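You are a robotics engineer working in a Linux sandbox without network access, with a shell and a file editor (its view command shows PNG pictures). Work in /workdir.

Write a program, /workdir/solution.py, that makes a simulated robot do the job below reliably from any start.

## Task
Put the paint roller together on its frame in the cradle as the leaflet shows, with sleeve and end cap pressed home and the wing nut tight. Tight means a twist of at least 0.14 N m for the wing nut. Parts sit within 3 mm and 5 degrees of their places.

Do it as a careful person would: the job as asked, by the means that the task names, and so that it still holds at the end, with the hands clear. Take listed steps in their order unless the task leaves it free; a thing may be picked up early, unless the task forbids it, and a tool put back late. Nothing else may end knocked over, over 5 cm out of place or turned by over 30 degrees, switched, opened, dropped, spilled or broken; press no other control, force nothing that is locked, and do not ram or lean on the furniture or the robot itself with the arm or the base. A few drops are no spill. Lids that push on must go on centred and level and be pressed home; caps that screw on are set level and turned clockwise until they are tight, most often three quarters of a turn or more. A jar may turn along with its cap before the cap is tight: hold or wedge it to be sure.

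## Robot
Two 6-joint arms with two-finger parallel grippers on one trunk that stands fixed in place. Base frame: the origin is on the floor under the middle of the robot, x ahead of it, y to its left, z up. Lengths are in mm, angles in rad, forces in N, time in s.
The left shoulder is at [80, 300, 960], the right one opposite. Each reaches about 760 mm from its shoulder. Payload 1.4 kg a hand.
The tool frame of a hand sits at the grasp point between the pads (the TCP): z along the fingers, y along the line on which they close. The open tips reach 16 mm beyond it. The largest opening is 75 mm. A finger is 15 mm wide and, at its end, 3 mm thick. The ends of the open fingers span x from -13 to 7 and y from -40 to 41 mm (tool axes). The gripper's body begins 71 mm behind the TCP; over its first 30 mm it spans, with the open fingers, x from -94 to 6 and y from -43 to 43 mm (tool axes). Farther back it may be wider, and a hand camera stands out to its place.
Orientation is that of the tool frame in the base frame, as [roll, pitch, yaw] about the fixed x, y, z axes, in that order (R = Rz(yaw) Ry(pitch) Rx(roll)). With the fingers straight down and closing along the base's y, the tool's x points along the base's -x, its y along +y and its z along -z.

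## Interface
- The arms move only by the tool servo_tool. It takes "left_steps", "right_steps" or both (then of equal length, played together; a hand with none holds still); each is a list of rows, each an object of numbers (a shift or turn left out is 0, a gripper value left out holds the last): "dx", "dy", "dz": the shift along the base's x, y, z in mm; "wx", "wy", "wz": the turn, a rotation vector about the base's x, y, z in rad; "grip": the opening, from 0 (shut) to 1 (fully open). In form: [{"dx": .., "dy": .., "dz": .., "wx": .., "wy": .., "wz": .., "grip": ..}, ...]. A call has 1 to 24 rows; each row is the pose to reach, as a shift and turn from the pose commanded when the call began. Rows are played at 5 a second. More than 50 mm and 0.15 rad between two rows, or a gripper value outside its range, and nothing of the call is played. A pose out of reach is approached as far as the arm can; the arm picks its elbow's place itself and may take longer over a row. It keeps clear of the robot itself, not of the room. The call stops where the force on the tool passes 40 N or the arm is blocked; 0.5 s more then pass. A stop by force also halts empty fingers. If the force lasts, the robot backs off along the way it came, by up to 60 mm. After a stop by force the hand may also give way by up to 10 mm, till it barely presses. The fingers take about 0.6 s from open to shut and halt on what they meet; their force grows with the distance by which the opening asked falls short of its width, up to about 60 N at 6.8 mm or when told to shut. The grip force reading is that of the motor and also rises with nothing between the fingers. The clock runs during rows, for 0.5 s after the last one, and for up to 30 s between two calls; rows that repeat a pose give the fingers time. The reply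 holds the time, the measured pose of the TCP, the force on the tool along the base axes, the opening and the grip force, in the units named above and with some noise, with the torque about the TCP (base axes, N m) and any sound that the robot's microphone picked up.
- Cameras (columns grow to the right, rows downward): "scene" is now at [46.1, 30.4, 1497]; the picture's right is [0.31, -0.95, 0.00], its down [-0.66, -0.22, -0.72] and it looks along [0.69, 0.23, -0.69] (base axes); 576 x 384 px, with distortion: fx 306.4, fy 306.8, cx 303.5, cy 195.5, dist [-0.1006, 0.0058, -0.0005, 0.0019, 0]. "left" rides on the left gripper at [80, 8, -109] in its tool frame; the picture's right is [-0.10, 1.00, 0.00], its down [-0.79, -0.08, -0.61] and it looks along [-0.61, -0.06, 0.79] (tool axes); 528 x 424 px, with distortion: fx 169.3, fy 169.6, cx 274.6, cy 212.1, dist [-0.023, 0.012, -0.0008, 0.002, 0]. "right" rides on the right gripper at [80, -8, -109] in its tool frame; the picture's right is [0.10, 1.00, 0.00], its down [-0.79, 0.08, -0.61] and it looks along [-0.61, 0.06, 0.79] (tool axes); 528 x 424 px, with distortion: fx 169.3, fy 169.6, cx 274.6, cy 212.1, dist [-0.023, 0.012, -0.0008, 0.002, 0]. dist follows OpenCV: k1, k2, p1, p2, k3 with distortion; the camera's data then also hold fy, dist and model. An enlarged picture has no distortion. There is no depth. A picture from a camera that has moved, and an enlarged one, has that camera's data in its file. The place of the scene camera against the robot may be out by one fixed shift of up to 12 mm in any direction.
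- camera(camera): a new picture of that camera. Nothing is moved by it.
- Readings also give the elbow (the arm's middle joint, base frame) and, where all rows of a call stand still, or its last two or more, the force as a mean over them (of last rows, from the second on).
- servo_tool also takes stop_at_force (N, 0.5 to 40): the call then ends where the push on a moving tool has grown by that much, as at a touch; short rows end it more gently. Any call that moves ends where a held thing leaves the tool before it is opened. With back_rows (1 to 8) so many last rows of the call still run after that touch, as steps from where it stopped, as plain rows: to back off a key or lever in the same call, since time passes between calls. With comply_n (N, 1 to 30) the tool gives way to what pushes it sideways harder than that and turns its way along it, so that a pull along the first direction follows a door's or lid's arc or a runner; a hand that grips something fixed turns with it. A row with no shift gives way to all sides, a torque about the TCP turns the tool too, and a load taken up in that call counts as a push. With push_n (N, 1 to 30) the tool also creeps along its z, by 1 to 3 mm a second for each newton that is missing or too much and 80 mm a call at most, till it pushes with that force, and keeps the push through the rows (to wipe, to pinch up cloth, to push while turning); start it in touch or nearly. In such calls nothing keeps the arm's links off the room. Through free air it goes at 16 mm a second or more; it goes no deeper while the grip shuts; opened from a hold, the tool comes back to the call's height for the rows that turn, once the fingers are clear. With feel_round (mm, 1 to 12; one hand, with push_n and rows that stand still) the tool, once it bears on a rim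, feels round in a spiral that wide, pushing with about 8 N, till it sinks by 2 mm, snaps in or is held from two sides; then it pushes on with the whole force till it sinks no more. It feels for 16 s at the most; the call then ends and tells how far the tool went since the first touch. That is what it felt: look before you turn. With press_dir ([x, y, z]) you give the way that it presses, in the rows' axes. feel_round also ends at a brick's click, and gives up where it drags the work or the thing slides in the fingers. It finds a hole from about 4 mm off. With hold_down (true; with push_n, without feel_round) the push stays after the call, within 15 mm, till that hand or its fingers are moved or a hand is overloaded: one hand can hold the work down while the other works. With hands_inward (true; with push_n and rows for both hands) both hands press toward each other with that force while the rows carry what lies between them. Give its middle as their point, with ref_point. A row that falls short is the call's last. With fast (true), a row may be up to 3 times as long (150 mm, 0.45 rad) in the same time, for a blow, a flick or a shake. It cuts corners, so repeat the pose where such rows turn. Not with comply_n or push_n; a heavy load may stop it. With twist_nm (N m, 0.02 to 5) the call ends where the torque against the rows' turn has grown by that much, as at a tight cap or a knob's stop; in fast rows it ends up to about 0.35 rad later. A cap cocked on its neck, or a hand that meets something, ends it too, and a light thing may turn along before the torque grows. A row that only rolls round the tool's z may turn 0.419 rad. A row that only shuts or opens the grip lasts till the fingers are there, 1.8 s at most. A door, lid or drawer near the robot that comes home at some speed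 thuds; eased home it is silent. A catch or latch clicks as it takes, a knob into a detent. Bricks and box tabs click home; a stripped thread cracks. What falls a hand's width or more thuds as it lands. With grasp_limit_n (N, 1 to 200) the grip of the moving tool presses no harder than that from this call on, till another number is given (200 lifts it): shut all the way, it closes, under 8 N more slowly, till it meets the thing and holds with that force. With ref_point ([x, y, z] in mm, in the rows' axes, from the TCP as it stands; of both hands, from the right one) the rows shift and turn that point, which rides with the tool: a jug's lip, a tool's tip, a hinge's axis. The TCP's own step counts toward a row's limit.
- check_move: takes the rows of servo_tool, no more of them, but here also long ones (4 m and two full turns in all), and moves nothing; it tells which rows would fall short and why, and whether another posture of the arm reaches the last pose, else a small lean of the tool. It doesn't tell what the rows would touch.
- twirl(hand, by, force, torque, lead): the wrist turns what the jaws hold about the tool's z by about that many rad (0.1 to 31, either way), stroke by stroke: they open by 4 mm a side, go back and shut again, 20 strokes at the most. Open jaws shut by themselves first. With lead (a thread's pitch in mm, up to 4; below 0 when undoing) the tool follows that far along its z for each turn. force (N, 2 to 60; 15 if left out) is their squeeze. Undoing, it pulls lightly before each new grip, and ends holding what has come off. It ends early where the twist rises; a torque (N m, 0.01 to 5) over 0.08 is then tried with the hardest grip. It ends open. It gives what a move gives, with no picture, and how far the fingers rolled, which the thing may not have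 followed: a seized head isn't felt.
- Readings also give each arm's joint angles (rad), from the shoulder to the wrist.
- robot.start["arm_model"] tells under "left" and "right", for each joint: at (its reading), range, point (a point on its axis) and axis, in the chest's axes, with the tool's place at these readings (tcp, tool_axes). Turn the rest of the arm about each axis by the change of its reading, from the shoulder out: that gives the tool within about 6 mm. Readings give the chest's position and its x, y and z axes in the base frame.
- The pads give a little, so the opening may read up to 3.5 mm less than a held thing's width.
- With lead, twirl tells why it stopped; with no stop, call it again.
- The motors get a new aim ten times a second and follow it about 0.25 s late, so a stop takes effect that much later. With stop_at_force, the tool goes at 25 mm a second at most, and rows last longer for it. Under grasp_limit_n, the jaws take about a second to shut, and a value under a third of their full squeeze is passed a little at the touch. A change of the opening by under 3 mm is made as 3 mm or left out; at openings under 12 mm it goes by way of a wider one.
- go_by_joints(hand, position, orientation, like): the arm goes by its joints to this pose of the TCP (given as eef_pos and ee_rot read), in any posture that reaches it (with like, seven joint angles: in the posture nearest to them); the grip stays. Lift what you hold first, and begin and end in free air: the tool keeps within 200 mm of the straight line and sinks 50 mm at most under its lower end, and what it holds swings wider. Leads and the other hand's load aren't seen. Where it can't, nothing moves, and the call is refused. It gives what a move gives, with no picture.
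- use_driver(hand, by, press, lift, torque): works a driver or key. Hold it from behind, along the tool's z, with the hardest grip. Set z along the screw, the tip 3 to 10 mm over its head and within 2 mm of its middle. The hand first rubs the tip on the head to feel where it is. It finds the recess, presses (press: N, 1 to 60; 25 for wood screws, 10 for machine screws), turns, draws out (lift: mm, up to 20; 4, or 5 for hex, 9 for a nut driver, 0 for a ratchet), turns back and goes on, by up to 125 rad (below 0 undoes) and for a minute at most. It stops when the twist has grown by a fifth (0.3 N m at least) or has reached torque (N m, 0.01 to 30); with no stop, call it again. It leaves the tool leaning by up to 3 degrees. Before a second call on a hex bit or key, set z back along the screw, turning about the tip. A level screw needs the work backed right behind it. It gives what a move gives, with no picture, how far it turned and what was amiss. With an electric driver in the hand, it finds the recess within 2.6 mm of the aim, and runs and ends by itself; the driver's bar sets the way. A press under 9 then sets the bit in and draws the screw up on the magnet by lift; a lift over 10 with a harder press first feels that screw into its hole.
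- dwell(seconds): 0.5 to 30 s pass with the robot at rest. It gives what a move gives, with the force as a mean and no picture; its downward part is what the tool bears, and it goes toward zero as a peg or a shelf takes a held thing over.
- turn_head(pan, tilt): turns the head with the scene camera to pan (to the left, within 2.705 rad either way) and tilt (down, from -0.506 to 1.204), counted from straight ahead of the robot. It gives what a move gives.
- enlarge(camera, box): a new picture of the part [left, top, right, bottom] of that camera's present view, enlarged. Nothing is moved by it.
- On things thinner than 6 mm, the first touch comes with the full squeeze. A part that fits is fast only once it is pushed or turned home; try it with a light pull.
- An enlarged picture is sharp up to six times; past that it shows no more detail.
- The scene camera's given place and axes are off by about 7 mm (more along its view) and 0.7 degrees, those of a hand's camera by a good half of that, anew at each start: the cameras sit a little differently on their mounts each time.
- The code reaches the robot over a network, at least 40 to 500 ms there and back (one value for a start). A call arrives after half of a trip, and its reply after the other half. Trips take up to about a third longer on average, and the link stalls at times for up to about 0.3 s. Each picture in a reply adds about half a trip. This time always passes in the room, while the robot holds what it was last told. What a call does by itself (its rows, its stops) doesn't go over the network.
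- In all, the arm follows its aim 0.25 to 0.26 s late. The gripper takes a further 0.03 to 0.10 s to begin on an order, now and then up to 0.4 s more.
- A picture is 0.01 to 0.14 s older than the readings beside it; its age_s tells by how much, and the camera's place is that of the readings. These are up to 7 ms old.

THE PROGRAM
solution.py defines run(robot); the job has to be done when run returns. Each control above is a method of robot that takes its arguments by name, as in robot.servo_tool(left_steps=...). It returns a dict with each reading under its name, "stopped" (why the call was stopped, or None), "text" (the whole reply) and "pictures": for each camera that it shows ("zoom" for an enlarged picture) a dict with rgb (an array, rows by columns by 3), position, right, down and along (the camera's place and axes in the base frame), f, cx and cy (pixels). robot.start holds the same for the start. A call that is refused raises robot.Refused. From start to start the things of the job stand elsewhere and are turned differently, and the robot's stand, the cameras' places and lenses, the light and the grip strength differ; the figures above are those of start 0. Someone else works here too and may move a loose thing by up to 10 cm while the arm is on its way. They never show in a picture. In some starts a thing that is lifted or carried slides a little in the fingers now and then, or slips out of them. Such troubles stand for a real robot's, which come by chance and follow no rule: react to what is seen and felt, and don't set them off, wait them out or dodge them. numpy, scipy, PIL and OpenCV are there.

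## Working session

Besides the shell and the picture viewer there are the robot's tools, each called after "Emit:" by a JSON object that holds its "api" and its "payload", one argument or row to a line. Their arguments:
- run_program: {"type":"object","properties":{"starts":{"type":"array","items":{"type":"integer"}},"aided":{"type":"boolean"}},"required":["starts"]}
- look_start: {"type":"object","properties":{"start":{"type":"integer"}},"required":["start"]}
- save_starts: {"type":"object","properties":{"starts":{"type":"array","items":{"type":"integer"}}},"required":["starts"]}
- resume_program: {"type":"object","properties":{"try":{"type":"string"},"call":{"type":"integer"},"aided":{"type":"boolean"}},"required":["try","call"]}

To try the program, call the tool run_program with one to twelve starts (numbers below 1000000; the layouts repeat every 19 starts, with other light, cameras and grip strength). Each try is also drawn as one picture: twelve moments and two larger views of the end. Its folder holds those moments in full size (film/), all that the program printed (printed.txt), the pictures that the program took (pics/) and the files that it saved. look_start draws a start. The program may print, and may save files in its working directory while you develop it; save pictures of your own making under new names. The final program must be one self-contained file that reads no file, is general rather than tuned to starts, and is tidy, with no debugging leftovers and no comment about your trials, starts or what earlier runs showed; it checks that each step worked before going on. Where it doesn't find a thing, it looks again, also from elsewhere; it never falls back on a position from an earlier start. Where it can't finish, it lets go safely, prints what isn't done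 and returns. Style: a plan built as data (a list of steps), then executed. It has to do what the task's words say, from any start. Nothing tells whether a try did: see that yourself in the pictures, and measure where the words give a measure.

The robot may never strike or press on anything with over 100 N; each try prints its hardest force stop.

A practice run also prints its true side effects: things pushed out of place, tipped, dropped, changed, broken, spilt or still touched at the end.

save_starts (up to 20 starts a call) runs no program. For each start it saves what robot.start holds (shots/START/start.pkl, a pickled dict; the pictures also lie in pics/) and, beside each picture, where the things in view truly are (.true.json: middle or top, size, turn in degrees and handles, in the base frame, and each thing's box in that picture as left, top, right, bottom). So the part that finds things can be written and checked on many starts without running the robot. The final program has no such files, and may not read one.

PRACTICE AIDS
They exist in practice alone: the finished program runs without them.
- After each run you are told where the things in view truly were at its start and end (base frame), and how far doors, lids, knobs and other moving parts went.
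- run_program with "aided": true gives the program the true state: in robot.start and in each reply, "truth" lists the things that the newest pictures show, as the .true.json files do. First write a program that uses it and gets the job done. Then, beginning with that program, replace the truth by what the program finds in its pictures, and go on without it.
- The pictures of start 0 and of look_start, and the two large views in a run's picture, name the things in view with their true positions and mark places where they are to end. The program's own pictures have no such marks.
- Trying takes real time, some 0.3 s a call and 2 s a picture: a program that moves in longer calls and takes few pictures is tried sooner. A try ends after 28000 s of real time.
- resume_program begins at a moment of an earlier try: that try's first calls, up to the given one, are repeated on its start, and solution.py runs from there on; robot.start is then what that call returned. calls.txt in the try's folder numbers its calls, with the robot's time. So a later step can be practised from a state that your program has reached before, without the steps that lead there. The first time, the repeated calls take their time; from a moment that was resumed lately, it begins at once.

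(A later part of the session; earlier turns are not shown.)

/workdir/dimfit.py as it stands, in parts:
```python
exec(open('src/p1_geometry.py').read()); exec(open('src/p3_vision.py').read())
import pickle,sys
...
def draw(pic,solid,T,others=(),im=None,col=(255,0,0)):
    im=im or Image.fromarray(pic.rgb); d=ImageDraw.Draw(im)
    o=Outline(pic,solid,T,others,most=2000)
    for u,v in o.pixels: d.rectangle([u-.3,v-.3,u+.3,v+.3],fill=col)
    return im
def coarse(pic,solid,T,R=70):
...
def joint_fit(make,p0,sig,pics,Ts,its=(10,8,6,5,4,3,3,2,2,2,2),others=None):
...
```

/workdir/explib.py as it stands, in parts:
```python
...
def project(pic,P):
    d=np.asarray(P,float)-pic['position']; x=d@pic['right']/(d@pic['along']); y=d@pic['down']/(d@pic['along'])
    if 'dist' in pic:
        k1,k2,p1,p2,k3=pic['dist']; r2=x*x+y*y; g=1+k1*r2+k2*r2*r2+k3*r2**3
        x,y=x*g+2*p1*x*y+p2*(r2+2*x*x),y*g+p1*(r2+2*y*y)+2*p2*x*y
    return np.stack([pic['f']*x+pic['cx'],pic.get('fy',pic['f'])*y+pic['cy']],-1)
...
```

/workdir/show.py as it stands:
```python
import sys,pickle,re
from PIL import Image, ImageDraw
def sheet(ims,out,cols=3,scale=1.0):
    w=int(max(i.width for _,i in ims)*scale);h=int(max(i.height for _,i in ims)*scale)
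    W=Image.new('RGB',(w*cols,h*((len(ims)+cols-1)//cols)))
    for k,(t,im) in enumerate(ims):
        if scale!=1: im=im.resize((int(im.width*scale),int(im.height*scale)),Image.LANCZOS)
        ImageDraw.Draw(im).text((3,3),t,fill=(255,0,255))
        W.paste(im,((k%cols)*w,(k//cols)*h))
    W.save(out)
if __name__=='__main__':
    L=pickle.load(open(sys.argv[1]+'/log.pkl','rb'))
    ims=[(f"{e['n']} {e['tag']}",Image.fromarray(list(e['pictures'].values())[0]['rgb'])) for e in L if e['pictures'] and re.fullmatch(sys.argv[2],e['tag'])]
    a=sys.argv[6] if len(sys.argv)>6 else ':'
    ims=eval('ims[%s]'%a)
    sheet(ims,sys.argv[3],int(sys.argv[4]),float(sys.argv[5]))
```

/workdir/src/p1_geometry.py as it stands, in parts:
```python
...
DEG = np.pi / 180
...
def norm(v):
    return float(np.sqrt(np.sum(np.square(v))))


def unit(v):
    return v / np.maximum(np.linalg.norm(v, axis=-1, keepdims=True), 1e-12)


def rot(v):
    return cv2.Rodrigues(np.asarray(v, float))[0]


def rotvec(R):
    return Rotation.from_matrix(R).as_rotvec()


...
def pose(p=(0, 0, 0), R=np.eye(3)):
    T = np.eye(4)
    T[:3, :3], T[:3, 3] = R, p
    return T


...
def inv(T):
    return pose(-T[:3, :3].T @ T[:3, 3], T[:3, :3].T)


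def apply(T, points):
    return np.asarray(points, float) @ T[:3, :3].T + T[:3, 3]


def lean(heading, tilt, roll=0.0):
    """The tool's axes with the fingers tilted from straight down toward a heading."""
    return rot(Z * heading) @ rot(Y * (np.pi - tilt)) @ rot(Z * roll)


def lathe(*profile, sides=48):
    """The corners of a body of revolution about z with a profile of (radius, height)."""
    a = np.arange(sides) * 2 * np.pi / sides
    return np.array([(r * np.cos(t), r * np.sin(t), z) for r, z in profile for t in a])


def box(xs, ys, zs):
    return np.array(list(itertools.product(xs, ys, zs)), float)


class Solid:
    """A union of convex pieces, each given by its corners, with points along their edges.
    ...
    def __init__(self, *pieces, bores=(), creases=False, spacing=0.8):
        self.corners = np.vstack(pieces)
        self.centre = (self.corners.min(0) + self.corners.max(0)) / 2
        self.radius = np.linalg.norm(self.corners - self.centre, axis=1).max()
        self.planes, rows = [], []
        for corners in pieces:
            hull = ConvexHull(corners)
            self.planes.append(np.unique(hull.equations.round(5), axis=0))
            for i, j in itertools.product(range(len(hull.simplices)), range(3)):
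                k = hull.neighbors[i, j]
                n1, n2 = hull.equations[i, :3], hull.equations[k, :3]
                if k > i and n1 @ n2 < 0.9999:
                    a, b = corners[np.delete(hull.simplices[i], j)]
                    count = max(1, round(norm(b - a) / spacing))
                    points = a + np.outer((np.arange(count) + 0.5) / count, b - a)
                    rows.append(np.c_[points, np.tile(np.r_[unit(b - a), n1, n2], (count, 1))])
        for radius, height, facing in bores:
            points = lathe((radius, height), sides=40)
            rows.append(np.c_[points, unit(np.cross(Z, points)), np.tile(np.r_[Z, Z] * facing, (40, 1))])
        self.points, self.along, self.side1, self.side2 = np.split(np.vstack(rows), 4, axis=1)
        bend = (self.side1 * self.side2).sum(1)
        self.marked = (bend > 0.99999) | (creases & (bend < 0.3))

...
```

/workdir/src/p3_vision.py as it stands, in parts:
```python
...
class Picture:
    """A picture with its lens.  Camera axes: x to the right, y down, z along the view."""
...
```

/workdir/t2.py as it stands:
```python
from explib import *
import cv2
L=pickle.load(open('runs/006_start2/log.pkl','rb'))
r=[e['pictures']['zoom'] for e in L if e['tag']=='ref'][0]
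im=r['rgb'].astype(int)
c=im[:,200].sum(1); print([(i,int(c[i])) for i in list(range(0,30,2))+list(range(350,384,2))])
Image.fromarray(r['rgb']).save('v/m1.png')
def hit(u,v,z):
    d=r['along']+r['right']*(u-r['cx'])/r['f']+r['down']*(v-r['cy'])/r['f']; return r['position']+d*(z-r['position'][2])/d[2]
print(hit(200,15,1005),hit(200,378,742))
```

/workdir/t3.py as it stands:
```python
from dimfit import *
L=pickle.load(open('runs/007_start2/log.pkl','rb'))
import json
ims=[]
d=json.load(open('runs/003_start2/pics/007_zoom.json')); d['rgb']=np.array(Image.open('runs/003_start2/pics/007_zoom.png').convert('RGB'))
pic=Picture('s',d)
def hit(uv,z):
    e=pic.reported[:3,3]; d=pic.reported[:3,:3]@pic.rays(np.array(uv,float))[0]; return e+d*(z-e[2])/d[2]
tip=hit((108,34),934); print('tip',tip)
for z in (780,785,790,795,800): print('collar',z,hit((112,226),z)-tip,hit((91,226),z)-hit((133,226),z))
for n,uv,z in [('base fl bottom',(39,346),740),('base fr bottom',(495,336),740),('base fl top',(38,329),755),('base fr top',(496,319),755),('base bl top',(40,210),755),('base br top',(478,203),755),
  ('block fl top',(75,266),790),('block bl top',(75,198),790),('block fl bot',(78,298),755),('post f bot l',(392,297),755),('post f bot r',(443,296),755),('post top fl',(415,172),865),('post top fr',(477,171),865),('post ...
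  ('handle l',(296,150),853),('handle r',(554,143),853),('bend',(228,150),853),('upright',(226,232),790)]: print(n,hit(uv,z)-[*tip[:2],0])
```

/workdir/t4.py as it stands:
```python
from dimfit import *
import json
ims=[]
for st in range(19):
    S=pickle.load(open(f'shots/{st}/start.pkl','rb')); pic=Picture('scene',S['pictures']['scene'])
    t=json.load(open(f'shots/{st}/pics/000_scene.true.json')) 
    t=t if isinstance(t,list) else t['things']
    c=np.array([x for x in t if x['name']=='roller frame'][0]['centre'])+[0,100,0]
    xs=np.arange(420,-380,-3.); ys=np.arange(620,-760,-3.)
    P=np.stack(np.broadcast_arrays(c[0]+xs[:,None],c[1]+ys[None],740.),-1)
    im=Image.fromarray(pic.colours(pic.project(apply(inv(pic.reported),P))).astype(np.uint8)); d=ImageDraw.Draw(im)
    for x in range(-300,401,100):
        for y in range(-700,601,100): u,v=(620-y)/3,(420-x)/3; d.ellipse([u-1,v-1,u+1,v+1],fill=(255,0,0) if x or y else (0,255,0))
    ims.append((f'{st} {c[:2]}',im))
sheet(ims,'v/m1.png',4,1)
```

View /workdir/v/m1.png

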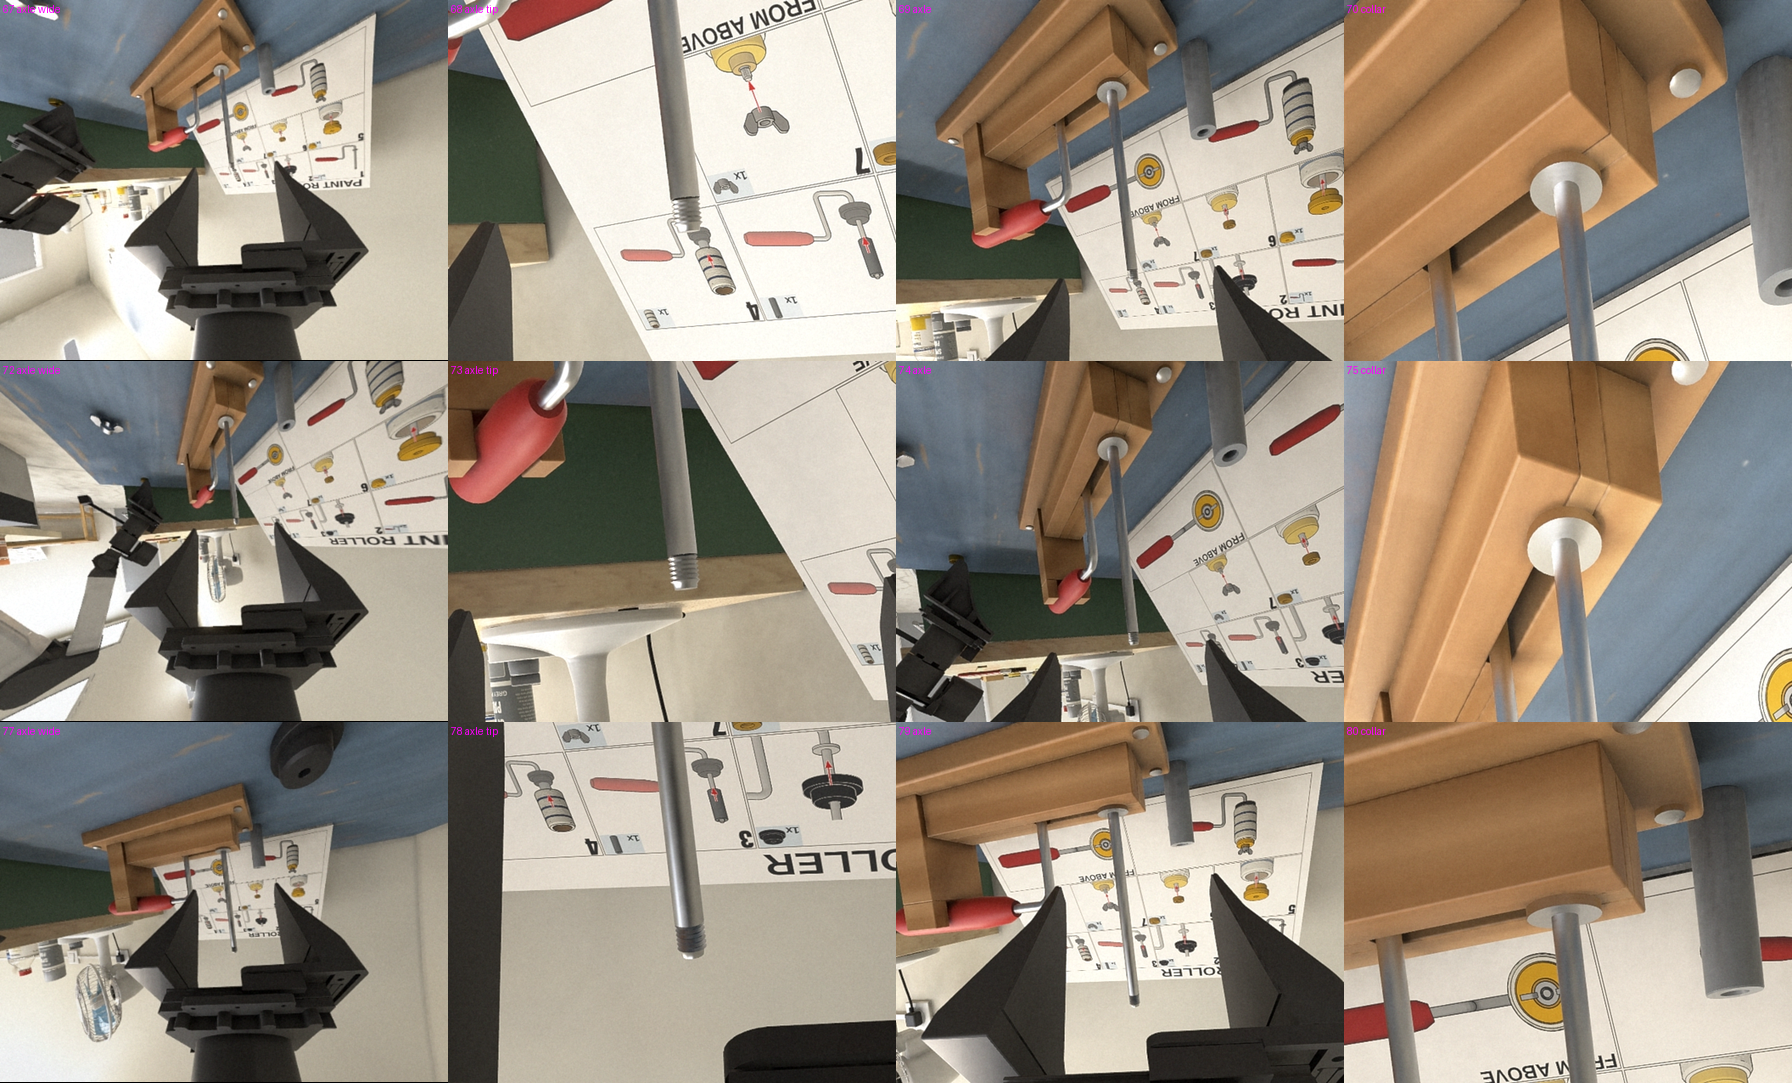

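```bash
cd /workdir; python3 - <<'EOF'
s=open('src/p1_geometry.py').read()
s=s.replace('''        for radius, height, facing in bores:
            points''','''        rows = np.vstack(rows)
        touching = sum((rows[:, :3] @ p[:, :3].T + p[:, 3]).max(1) < 0.02 for p in self.planes)
        rows = [rows[touching < 2]]
        for radius, height, facing in bores:
            points''')
open('src/p1_geometry.py','w').write(s)
EOF
cat > t5.py <<'EOF'
from dimfit import *
L=pickle.load(open('runs/007_start2/log.pkl','rb')); ims=[]
pics=[Picture('h',e['pictures']['zoom']) for e in L if e['n'] in (69,74,79,70,75,80,68,73,78) and e['pictures']]
def make(p):
    hx=lathe((p[13]-5,91),(p[13],110),(p[13],205),(p[13]-5,217),sides=24)
    return Solid(box((-p[0],p[0]),(p[1],-p[2]),(0,p[3])),box((-p[4],p[4]),(p[5],-p[6]),(p[3]-1,p[7])),box((-p[8],p[8]),(-p[6],-p[9]),(p[3]-1,p[10])),
      lathe((4,50),(4,p[14]),sides=24),lathe((p[15],p[14]-1),(p[15],192.5),(p[16],194),sides=24),lathe((p[17],p[7]),(p[17],p[11])),lathe((4,45),(4,100),sides=24)+[0,-p[12],0],
      apply(pose((0,0,p[18]),rot(X*np.pi/2)),hx),spacing=1.5,creases=True)
p0=[40,41,202,15,22,20,146,50,23,175,123,53,58,13.5,184.5,3.8,3,11,113];sig=[2,2,3,1,1,2,3,2,2,3,3,1,2,1,1,.2,.3,0,2]
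W=pose((560,-7,740))
Ts=[coarse(pic,make(np.array(p0,float)),inv(pic.reported)@W,R=90) for pic in pics]
for g in range(3):
    Wg=pics[3*g+1].reported@Ts[3*g+1]
    for k in(0,2): Ts[3*g+k]=inv(pics[3*g+k].reported)@Wg
idx=[1,4,7]
p,T3=joint_fit(make,p0,sig,[pics[i] for i in idx],[Ts[i] for i in idx],its=(12,10,9,9,6,5,4,3,3,2,2,2,2))
for g in range(3):
    Wg=pics[3*g+1].reported@T3[g]; print(Wg[:3,3],rotvec(Wg[:3,:3])/DEG)
    for k in range(3): ims.append(('c',draw(pics[3*g+k],make(p),inv(pics[3*g+k].reported)@Wg)))
sheet(ims,'v/m1.png',3,1.1)
EOF
time python3 t5.py
```

```text
params [ 39.71  40.49 201.07  16.07  21.92  19.91 144.44  48.98  25.51 174.63 120.85  52.39  57.36  13.03 185.25   3.79   2.99  11.   113.33] sd [0.12 0.33 0.95 0.18 0.08 0.18 0.41 0.2  0.13 0.59 0.33 0.26 0.23 0.16 0.74 0.17 0.29 0.33] med [0.18 0.17 0.61]
[554.78  -7.54 744.68] [-2.06  0.14  0.27]
[555.1   -2.92 744.26] [-1.41  0.73  0.03]
[542.38  -5.36 748.84] [-0.86  3.49  1.6 ]
real	0m18.831s
user	0m29.347s
sys	0m0.378s
```

View /workdir/v/m1.png

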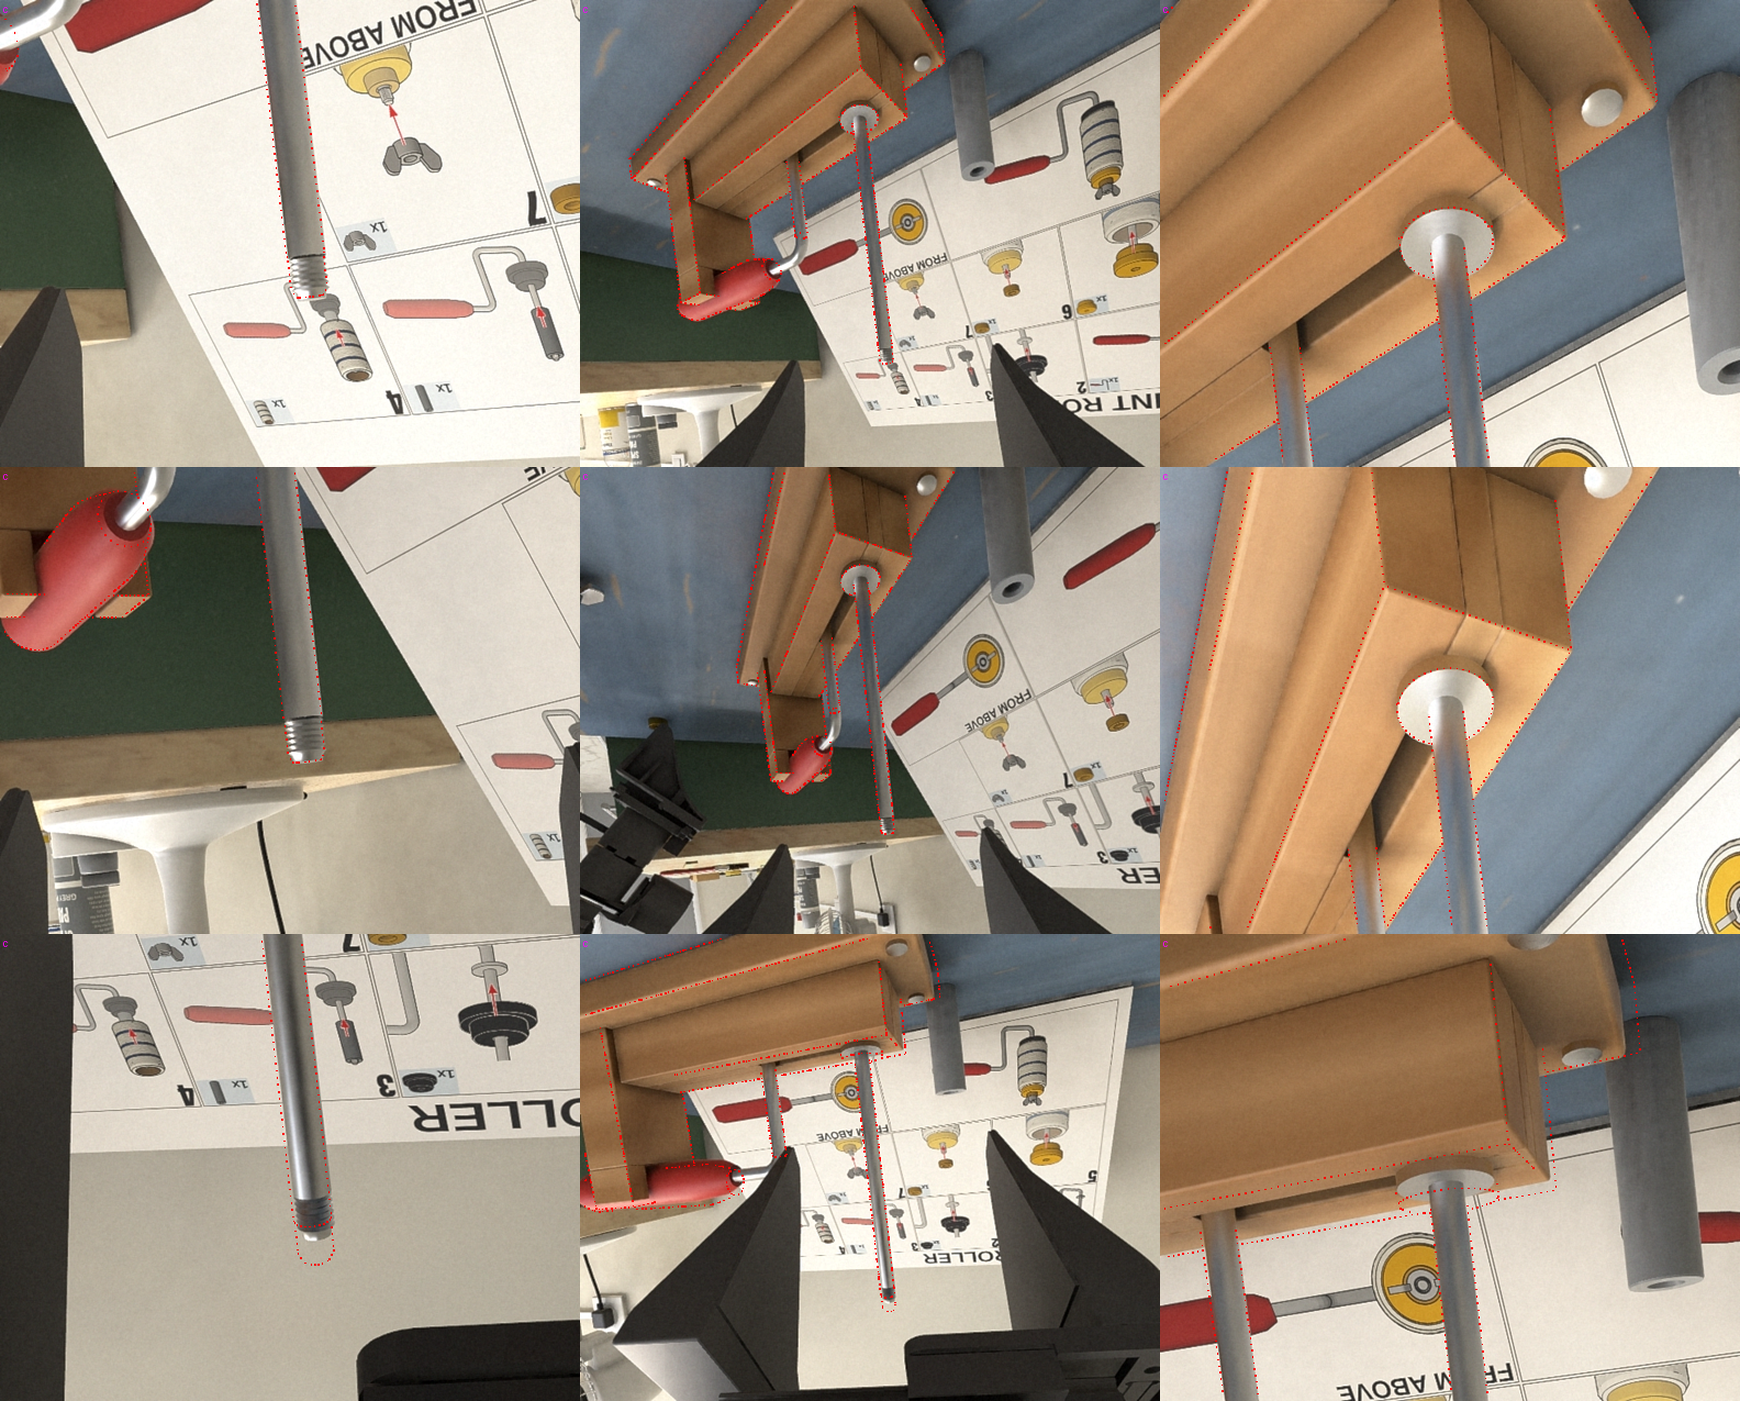

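```bash
cd /workdir; mkdir -p old; mv a2.py a3.py e1.py e2.py e3.py e4.py e5.py t1.py t2.py t3.py t4.py base2.py base_exp.py ba.py ba_out.pkl fit_err.py kin.py explib.py old/ 2>/dev/null
cat > src/p4_arm.py <<'EOF'


# ----------------------------------------------------------------------------------------- arms

class Trouble(Exception):
    """A step didn't go as it should."""


def hinge(axis, angles, shift=(0, 0, 0)):
    """The poses of a shift followed by turns about the x, y or z axis (0, 1 or 2)."""
    T = np.tile(pose(shift), np.shape(angles) + (1, 1))
    i, j = (axis + 1) % 3, (axis + 2) % 3
    T[..., i, i] = T[..., j, j] = np.cos(angles)
    T[..., j, i], T[..., i, j] = np.sin(angles), -np.sin(angles)
    return T


class Arm:
    """An arm's kinematics and its moves, which allow for the friction of the soft joints.

    The joint angles q are the shoulder's yaw, three pitches from upright, and the wrist's yaw and roll.
    """

    USED = [0, 1, 3, 4, 5, 6]
    AXES = [2, 1, 1, 1, 0, 2]
    FRICTION = np.array([6, 20, 16, 22, 11, 12]) * 1e-3     # the lead of the aim at which a joint slips
    STIFFNESS = np.array([30, 32, 37, 13, 6, 5]) * 1e3      # N mm per rad of lead
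    OPENING = 75.0

    def __init__(self, robot, hand):
        self.robot, self.hand = robot, hand
        model = robot.start["arm_model"][hand]
        chest = pose(robot.start["chest position"], np.array(robot.start["chest axes"]).T)
        points = apply(chest, model["point"])[self.USED]
        axes = unit(np.array(model["axis"])[self.USED] @ chest[:3, :3].T)
        tool = chest @ pose(model["tcp"], rot(rotvec(np.array(model["tool_axes"]).T)))
        wrist = points[5] + axes[5] * ((points[4] - points[5]) @ axes[5])
        self.base = np.r_[points[0, :2], points[1, 2]]
        self.lengths = np.linalg.norm(np.diff([self.base, *points[1:4], wrist], axis=0), axis=1)
        self.tail = -apply(inv(tool), wrist)
        q = self.solve(tool)
        self.sign = np.sign([link[:3, i] @ axis for link, i, axis in zip(self.links(q), self.AXES, axes)])
        self.zero = q - self.sign * np.array(model["at"])[self.USED]
        self.low, self.high = np.sort(self.zero + self.sign * np.array(model["range"])[self.USED].T, axis=0)
        self.low[2] = max(self.low[2], 0.2)
        self.kick = np.tile(1.3 * self.FRICTION, (2, 1))
        self.read(robot.start)
        self.aim = self.q

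    def links(self, q):
        """The poses of the six links and of the tool."""
        shifts = [self.base, X * self.lengths[0], *np.outer(self.lengths[1:], Z), 0 * Z]
        frames = [np.eye(4)]
        for i, (axis, shift) in enumerate(zip(self.AXES, shifts)):
            frames.append(frames[-1] @ hinge(axis, q[..., i], shift))
        return frames[1:] + [frames[-1] @ pose(self.tail)]

    def tool(self, q):
        return self.links(q)[-1]

    def solve(self, T):
        """The joint angles for tool poses; NaN where they are beyond the arm's length."""
        offside, upper, fore, short = self.lengths
        wrist = T[..., :3, 3] - T[..., :3, :3] @ self.tail - self.base
        yaw = np.arctan2(wrist[..., 1], wrist[..., 0])
        M = hinge(2, -yaw) @ T
        pitch = np.arctan2(M[..., 0, 2], M[..., 2, 2]) % (2 * np.pi)
        out = np.hypot(wrist[..., 0], wrist[..., 1]) - offside - short * np.sin(pitch)
        up = wrist[..., 2] - short * np.cos(pitch)
        bend = (out ** 2 + up ** 2 - upper ** 2 - fore ** 2) / (2 * upper * fore)
        elbow = np.arccos(np.where(np.abs(bend) < 1, bend, np.nan))
        shoulder = np.arctan2(out, up) - np.arctan2(fore * np.sin(elbow), upper + fore * np.cos(elbow))
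        return np.stack([yaw, shoulder, elbow, pitch - shoulder - elbow,
                         -np.arcsin(np.clip(M[..., 1, 2], -1, 1)), np.arctan2(M[..., 1, 0], M[..., 1, 1])], -1)

    def leeway(self, q):
        """How far the joints are from their nearest limit; negative out of reach."""
        return np.nan_to_num(np.minimum(q - self.low, self.high - q).min(-1), nan=-1)

    def jacobian(self, q, point):
        """The shift of a point of the tool and the tool's turn for each joint, in base axes."""
        *links, tool = self.links(q)
        axes = np.array([link[:3, i] for link, i in zip(links, self.AXES)])
        levers = apply(tool, point) - np.array([link[:3, 3] for link in links])
        return np.vstack([np.cross(axes, levers).T, axes.T])

    def read(self, reply):
        self.readings = np.array(reply[self.hand + "_joint angles"])
        self.q = self.zero + self.sign * self.readings[self.USED]
        self.width = reply[self.hand + "_width"]
        self.force = np.array(reply.get(self.hand + "_mean force", reply[self.hand + "_force"]))

    def synchronise(self):
        """Commands the present pose outright, so that the aim is known exactly.  For free air only."""
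        T = self.tool(self.q)
        self.aim = self.q
        self.read(self.robot.go_by_joints(hand=self.hand, position=T[:3, 3].tolist(), like=self.readings.tolist(),
                                          orientation=Rotation.from_matrix(T[:3, :3]).as_euler("xyz").tolist()))

    def stride(self, path):
        """The length of each step along a path of joint angles, in units of the longest row."""
        T = self.tool(path)
        turned = np.arccos(np.clip(((T[1:, :3, :3] * T[:-1, :3, :3]).sum((1, 2)) - 1) / 2, -1, 1))
        return np.maximum(np.linalg.norm(np.diff(T[:, :3, 3], axis=0), axis=1) / 50, turned / 0.15)

    def play(self, aims, width=None, **options):
        """Sends aims for the joints as rows, with the fingers' opening."""
        aims = np.vstack([self.aim, np.clip(aims, self.low + 0.02, self.high - 0.02)])
        aims = np.vstack([np.linspace(a, b, 2 + int(1.1 * n))[1:] for a, b, n in zip(aims, aims[1:], self.stride(aims))])
        grip = {} if width is None else {"grip": float(np.clip(width / self.OPENING, 0, 1))}
        for first in range(0, len(aims), 24):
            start, rows = self.tool(self.aim), []
            for self.aim in aims[first:first + 24]:
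                T = self.tool(self.aim)
                step = np.r_[T[:3, 3] - start[:3, 3], rotvec(T[:3, :3] @ start[:3, :3].T)]
                rows.append(dict(zip(("dx", "dy", "dz", "wx", "wy", "wz"), step.tolist()), **grip))
            reply = self.robot.servo_tool(**{self.hand + "_steps": rows}, **options)
            self.read(reply)
            if reply["stopped"]:
                self.aim = self.q
                raise Trouble(f"the {self.hand} arm was stopped: {reply['stopped']}")

    def follow(self, path, pace=0.7, width=None, rest=1):
        """Moves along a path of joint angles, the aims leading by the friction.  Pace 1 is the fastest."""
        path = np.vstack([self.q, path])
        path = np.vstack([path[:1]] + [np.linspace(a, b, 5)[1:] for a, b in zip(path, path[1:])])
        along = np.r_[0, np.cumsum(self.stride(path) + 1e-9)]
        rows = int(np.ceil(1.25 * along[-1] / pace)) + 1
        speeds = np.minimum(np.minimum(np.arange(rows) + 1, rows - np.arange(rows) - 0.5), 2.5)
        marks = np.r_[0, np.cumsum(speeds)] / speeds.sum() * along[-1]
        aims = np.stack([np.interp(marks, along, joint) for joint in path.T], 1)
        steps, lead = np.diff(aims, axis=0), np.zeros(6)
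        for aim, step in zip(aims[1:], steps):
            lead = np.clip(lead + 3 * step, -0.75 * self.FRICTION, 0.75 * self.FRICTION)
            aim += lead
        self.play(np.vstack([aims[1:], aims[[-1] * rest]]), width)

    def fingers(self, width, rows=2, **options):
        self.play([self.q] * rows, width, **options)

    def jog(self, step):
        """Moves the stuck joints by a few mrad with a short kick, and learns how hard a kick each needs."""
        start, way = self.q, (step > 0).astype(int)
        need = self.kick[way, range(6)]
        self.play([start + np.sign(step) * need + 1.5 * step, start + 0.5 * step, start + 0.5 * step])
        short = np.sign(step) * (step - (self.q - start))
        stuck = (step != 0) & (np.abs(self.q - start) < 0.0004)
        need = need + np.clip(0.7 * short, -0.15 * self.FRICTION, 0.2 * self.FRICTION) + 0.1 * self.FRICTION * stuck
        self.kick[way, range(6)] = np.clip(need, 0.4 * self.FRICTION, 3.5 * self.FRICTION)

    def settle(self, goal, point, tolerance, tries=12):
        """Jogs till a point of the tool and its turn are as at the goal, within six tolerances."""
        coarseness = np.array([1, 3, 3, 2.5, 1, 1.5]) * 1e-3
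        J = self.jacobian(goal, point) / np.array(tolerance)[:, None]
        for _ in range(tries):
            miss = J @ (goal - self.q)
            if norm(miss) < 1:
                return True
            options = []
            for used in itertools.product((False, True), repeat=6):
                step, used = np.zeros(6), np.array(used)
                step[used] = np.linalg.lstsq(J[:, used], miss, rcond=None)[0]
                scatter = np.linalg.norm(J, axis=0) * used * (0.5 * coarseness + 0.25 * np.abs(step))
                options.append((norm(np.r_[miss - J @ step, scatter]) + 1e3 * (not used.any()), tuple(step)))
            self.jog(np.array(min(options)[1]))
        return norm(J @ (goal - self.q)) < 1
EOF
cat > build.py <<'EOF'
"""python3 build.py final | dev [extra files]  -> solution.py"""
import sys,glob
parts=sorted(glob.glob('src/p*.py'))
s=''.join(open(p).read() for p in parts)
if sys.argv[1]!='final':
    s+='\n\n'+''.join(open(p).read()+'\n' for p in sys.argv[2:])+open('dev.py').read()
open('solution.py','w').write(s); compile(s,'solution.py','exec'); print(len(s.splitlines()),'lines')
EOF
cat > lib.py <<'EOF'
import glob as _g
for _p in sorted(_g.glob('/workdir/src/p*.py')): exec(compile(open(_p).read(),_p,'exec'))
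import pickle,sys,json,time
from PIL import Image, ImageDraw
from show import sheet
np.set_printoptions(precision=2,suppress=True,linewidth=170)
def start_of(st): return pickle.load(open(f'/workdir/shots/{st%19}/start.pkl','rb'))
def truth_of(st):
    t=json.load(open(f'/workdir/shots/{st%19}/pics/000_scene.true.json')); t=t if isinstance(t,list) else t['things']
    return {x['name']:x for x in t}
class Still:
    def __init__(s,start): s.start=start
EOF
cat > dev.py <<'EOF'
import pickle, time, traceback
np.set_printoptions(precision=2, suppress=True, linewidth=170)
class Recorder:
    def __init__(s, robot): s.r=robot; s.start=robot.start; s.Refused=robot.Refused; s.log=[]; s.tag=''; s.clock=0; s.truth={}
    def __getattr__(s, name):
        f=getattr(s.r,name)
        def call(**k):
            r=f(**k); s.clock=r.get('clock',s.clock)
            for t in r.get('truth',[]) or []: s.truth[t['name']]=t
            s.log.append(dict(r,name=name,args=k,tag=s.tag,n=len(s.log)+1,pictures=r.get('pictures',{}))); return r
        return call
_run=run
def run(robot):
    global REC
    REC=Recorder(robot)
    try: _run(REC)
    except Exception: print(traceback.format_exc())
    finally:
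        pickle.dump(dict(start=dict(robot.start),log=REC.log),open('log.pkl','wb')); print('calls',len(REC.log),'clock',REC.clock)
EOF
cat > x1.py <<'EOF'
def run(robot):
    arms={h:Arm(robot,h) for h in HANDS}; rng=np.random.default_rng(1)
    for h,y in (('left',1),('right',-1)):
        a=arms[h]; T=a.tool(a.q); print(h,T[:3,3]-robot.start[h+'_eef_pos'],a.lengths,a.tail,a.low,a.high)
        a.follow([a.solve(pose((280,y*300,1040),lean(0,15*DEG))),a.solve(pose((230,y*350,1040),lean(y*.3,10*DEG)))]); q=a.q; a.synchronise(); print('sync',(a.q-q)*1e3,robot.log[-1]['text'][:300])
    robot.turn_head(pan=0.0,tilt=0.92)
    robot.tag='wide'; d=robot.camera(camera='scene')['pictures']['scene']; pic=Picture('scene',d)
    tr={t['name']:t for t in robot.log[-1]['truth']}; c=np.array(tr['roller frame']['centre'])+[0,100,0]
    def zoom(P,hx):
        u=pic.project(apply(inv(pic.reported),P)); hy=hx*2/3; u=np.clip(u,[hx,hy],[576-hx,384-hy])
        robot.enlarge(camera='scene',box=[int(u[0]-hx),int(u[1]-hy),int(u[0]+hx),int(u[1]+hy)])
    robot.tag='table'; zoom([c[0]-20,c[1]+40,740],180)
    robot.tag='tile'
    for y in(260,-180): zoom([c[0]-40,c[1]+y,740],108)
    robot.tag='cradle'; zoom([c[0],c[1]-85,820],57)
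    for n,t in tr.items():
        if n!='roller frame' and n.split()[0] in('roller','spacer','brass','wing'): robot.tag=n; zoom(t['centre'],48)
    if SETTLE:
      for h,y in (('left',1),('right',-1)):
        a=arms[h]; home=a.q
        for k in range(6):
            goal=a.solve(pose((rng.uniform(450,560),y*rng.uniform(60,200),rng.uniform(1020,1060)),lean(-y*rng.uniform(0,.7),rng.uniform(45,60)*DEG)))
            if a.leeway(goal)<.1: continue
            robot.tag='move'; a.follow([goal]); e=(a.q-goal)*1e3; n=len(robot.log); robot.tag='settle'
            ok=a.settle(goal,np.zeros(3),[.6,.6,2,.012,.012,.03]); print(h,'land',e,ok,len(robot.log)-n,a.jacobian(goal,np.zeros(3))@(a.q-goal)*[1,1,1,57,57,57])
        print(a.kick/a.FRICTION); a.follow([home])
SETTLE=True
_jog=Arm.jog
def jog(s,step):
    q=s.q; need=s.kick[(step>0).astype(int),range(6)].copy(); _jog(s,step); REC.log[-1]['jog']=(s.hand,step,need,s.q-q)
Arm.jog=jog
EOF
python3 build.py dev x1.py; python3 - <<'EOF'
exec(open('/workdir/lib.py').read())
for st in range(19):
    S=start_of(st); print(st,[ (np.round(Arm(Still(S),h).tool(Arm(Still(S),h).q)[:3,3]-S[h+'_eef_pos'],1).tolist(),np.round(S[h+'_eef_pos']).tolist()) for h in HANDS])
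a=Arm(Still(S),'right'); print(a.lengths,a.tail,a.low,a.high,a.sign,a.q)
print(a.solve(pose((230,-350,1040),lean(-.3,10*DEG))))
EOF
```

```text
452 lines
0 [([-0.3, 0.1, -0.2], [398.0, 299.0, 883.0]), ([-0.1, 0.2, -0.1], [305.0, -298.0, 882.0])]
1 [([-0.1, 0.2, -0.4], [398.0, 304.0, 883.0]), ([-0.4, -0.1, -0.2], [306.0, -297.0, 883.0])]
2 [([-0.4, 0.0, -0.4], [398.0, 304.0, 883.0]), ([0.2, 0.1, -0.3], [398.0, -300.0, 884.0])]
3 [([-0.3, 0.1, -0.4], [398.0, 304.0, 883.0]), ([0.3, 0.3, 0.0], [305.0, -297.0, 882.0])]
4 [([-0.1, 0.2, -0.4], [397.0, 301.0, 883.0]), ([-0.1, 0.2, -0.1], [388.0, -225.0, 882.0])]
5 [([-0.2, -0.3, 0.0], [397.0, 299.0, 883.0]), ([0.1, -0.5, -0.0], [397.0, -298.0, 883.0])]
6 [([-0.3, -0.1, 0.1], [398.0, 300.0, 883.0]), ([-0.2, -0.2, -0.3], [397.0, -301.0, 883.0])]
7 [([-0.2, 0.1, 0.2], [398.0, 302.0, 883.0]), ([-0.1, -0.4, 0.2], [397.0, -300.0, 882.0])]
8 [([-0.6, -0.0, -0.5], [397.0, 304.0, 890.0]), ([0.1, -0.3, 0.0], [397.0, -300.0, 883.0])]
9 [([-0.5, 0.1, -0.5], [397.0, 300.0, 884.0]), ([-0.6, 0.1, -0.1], [305.0, -299.0, 882.0])]
10 [([-0.4, 0.3, 0.0], [398.0, 303.0, 886.0]), ([0.1, 0.2, 0.1], [305.0, -304.0, 883.0])]
11 [([-0.3, -0.2, -0.1], [397.0, 303.0, 887.0]), ([-0.4, -0.1, 0.3], [305.0, -297.0, 882.0])]
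12 [([0.3, 0.2, 0.3], [397.0, 301.0, 886.0]), ([-0.2, 0.0, -0.1], [299.0, -248.0, 882.0])]
13 [([0.1, 0.1, 0.3], [397.0, 300.0, 885.0]), ([-0.0, -0.2, 0.3], [397.0, -299.0, 883.0])]
14 [([0.3, 0.3, 0.2], [397.0, 302.0, 883.0]), ([-0.2, 0.3, -0.3], [397.0, -302.0, 883.0])]
15 [([-0.0, -0.4, -0.1], [396.0, 302.0, 883.0]), ([-0.2, 0.2, -0.3], [397.0, -304.0, 883.0])]
16 [([-0.1, 0.5, -0.2], [397.0, 298.0, 884.0]), ([0.3, -0.0, -0.1], [397.0, -300.0, 883.0])]
17 [([0.3, 0.8, 0.6], [397.0, 302.0, 887.0]), ([0.1, 0.3, 0.3], [397.0, -304.0, 883.0])]
18 [([-0.1, 0.1, 0.1], [397.0, 299.0, 883.0]), ([-0.8, 0.2, -0.4], [397.0, -300.0, 883.0])]
[ 20.   264.04 252.2   74.07] [ 44.03  -0.05 166.27] [-2.58 -1.54  0.2  -1.3  -1.54 -2.06] [3.02 2.06 2.81 1.78 1.54 2.06] [1. 1. 1. 1. 1. 1.] [-0.    0.47  1.39  1.28 -0.01 -0.01]
[-0.29 -0.32  1.59  1.69  0.    0.01]
```

```bash
cd /workdir; sed -i 's/pose((280,y\*300,1040),lean(0,15\*DEG))/pose((T[0,3],T[1,3],1000),lean(0,20*DEG))/; s/pose((230,y\*350,1040),lean(y\*.3,10\*DEG))/pose((250,y*350,1010),lean(y*.25,20*DEG))/' x1.py; python3 build.py dev x1.py
```

```text
452 lines
```

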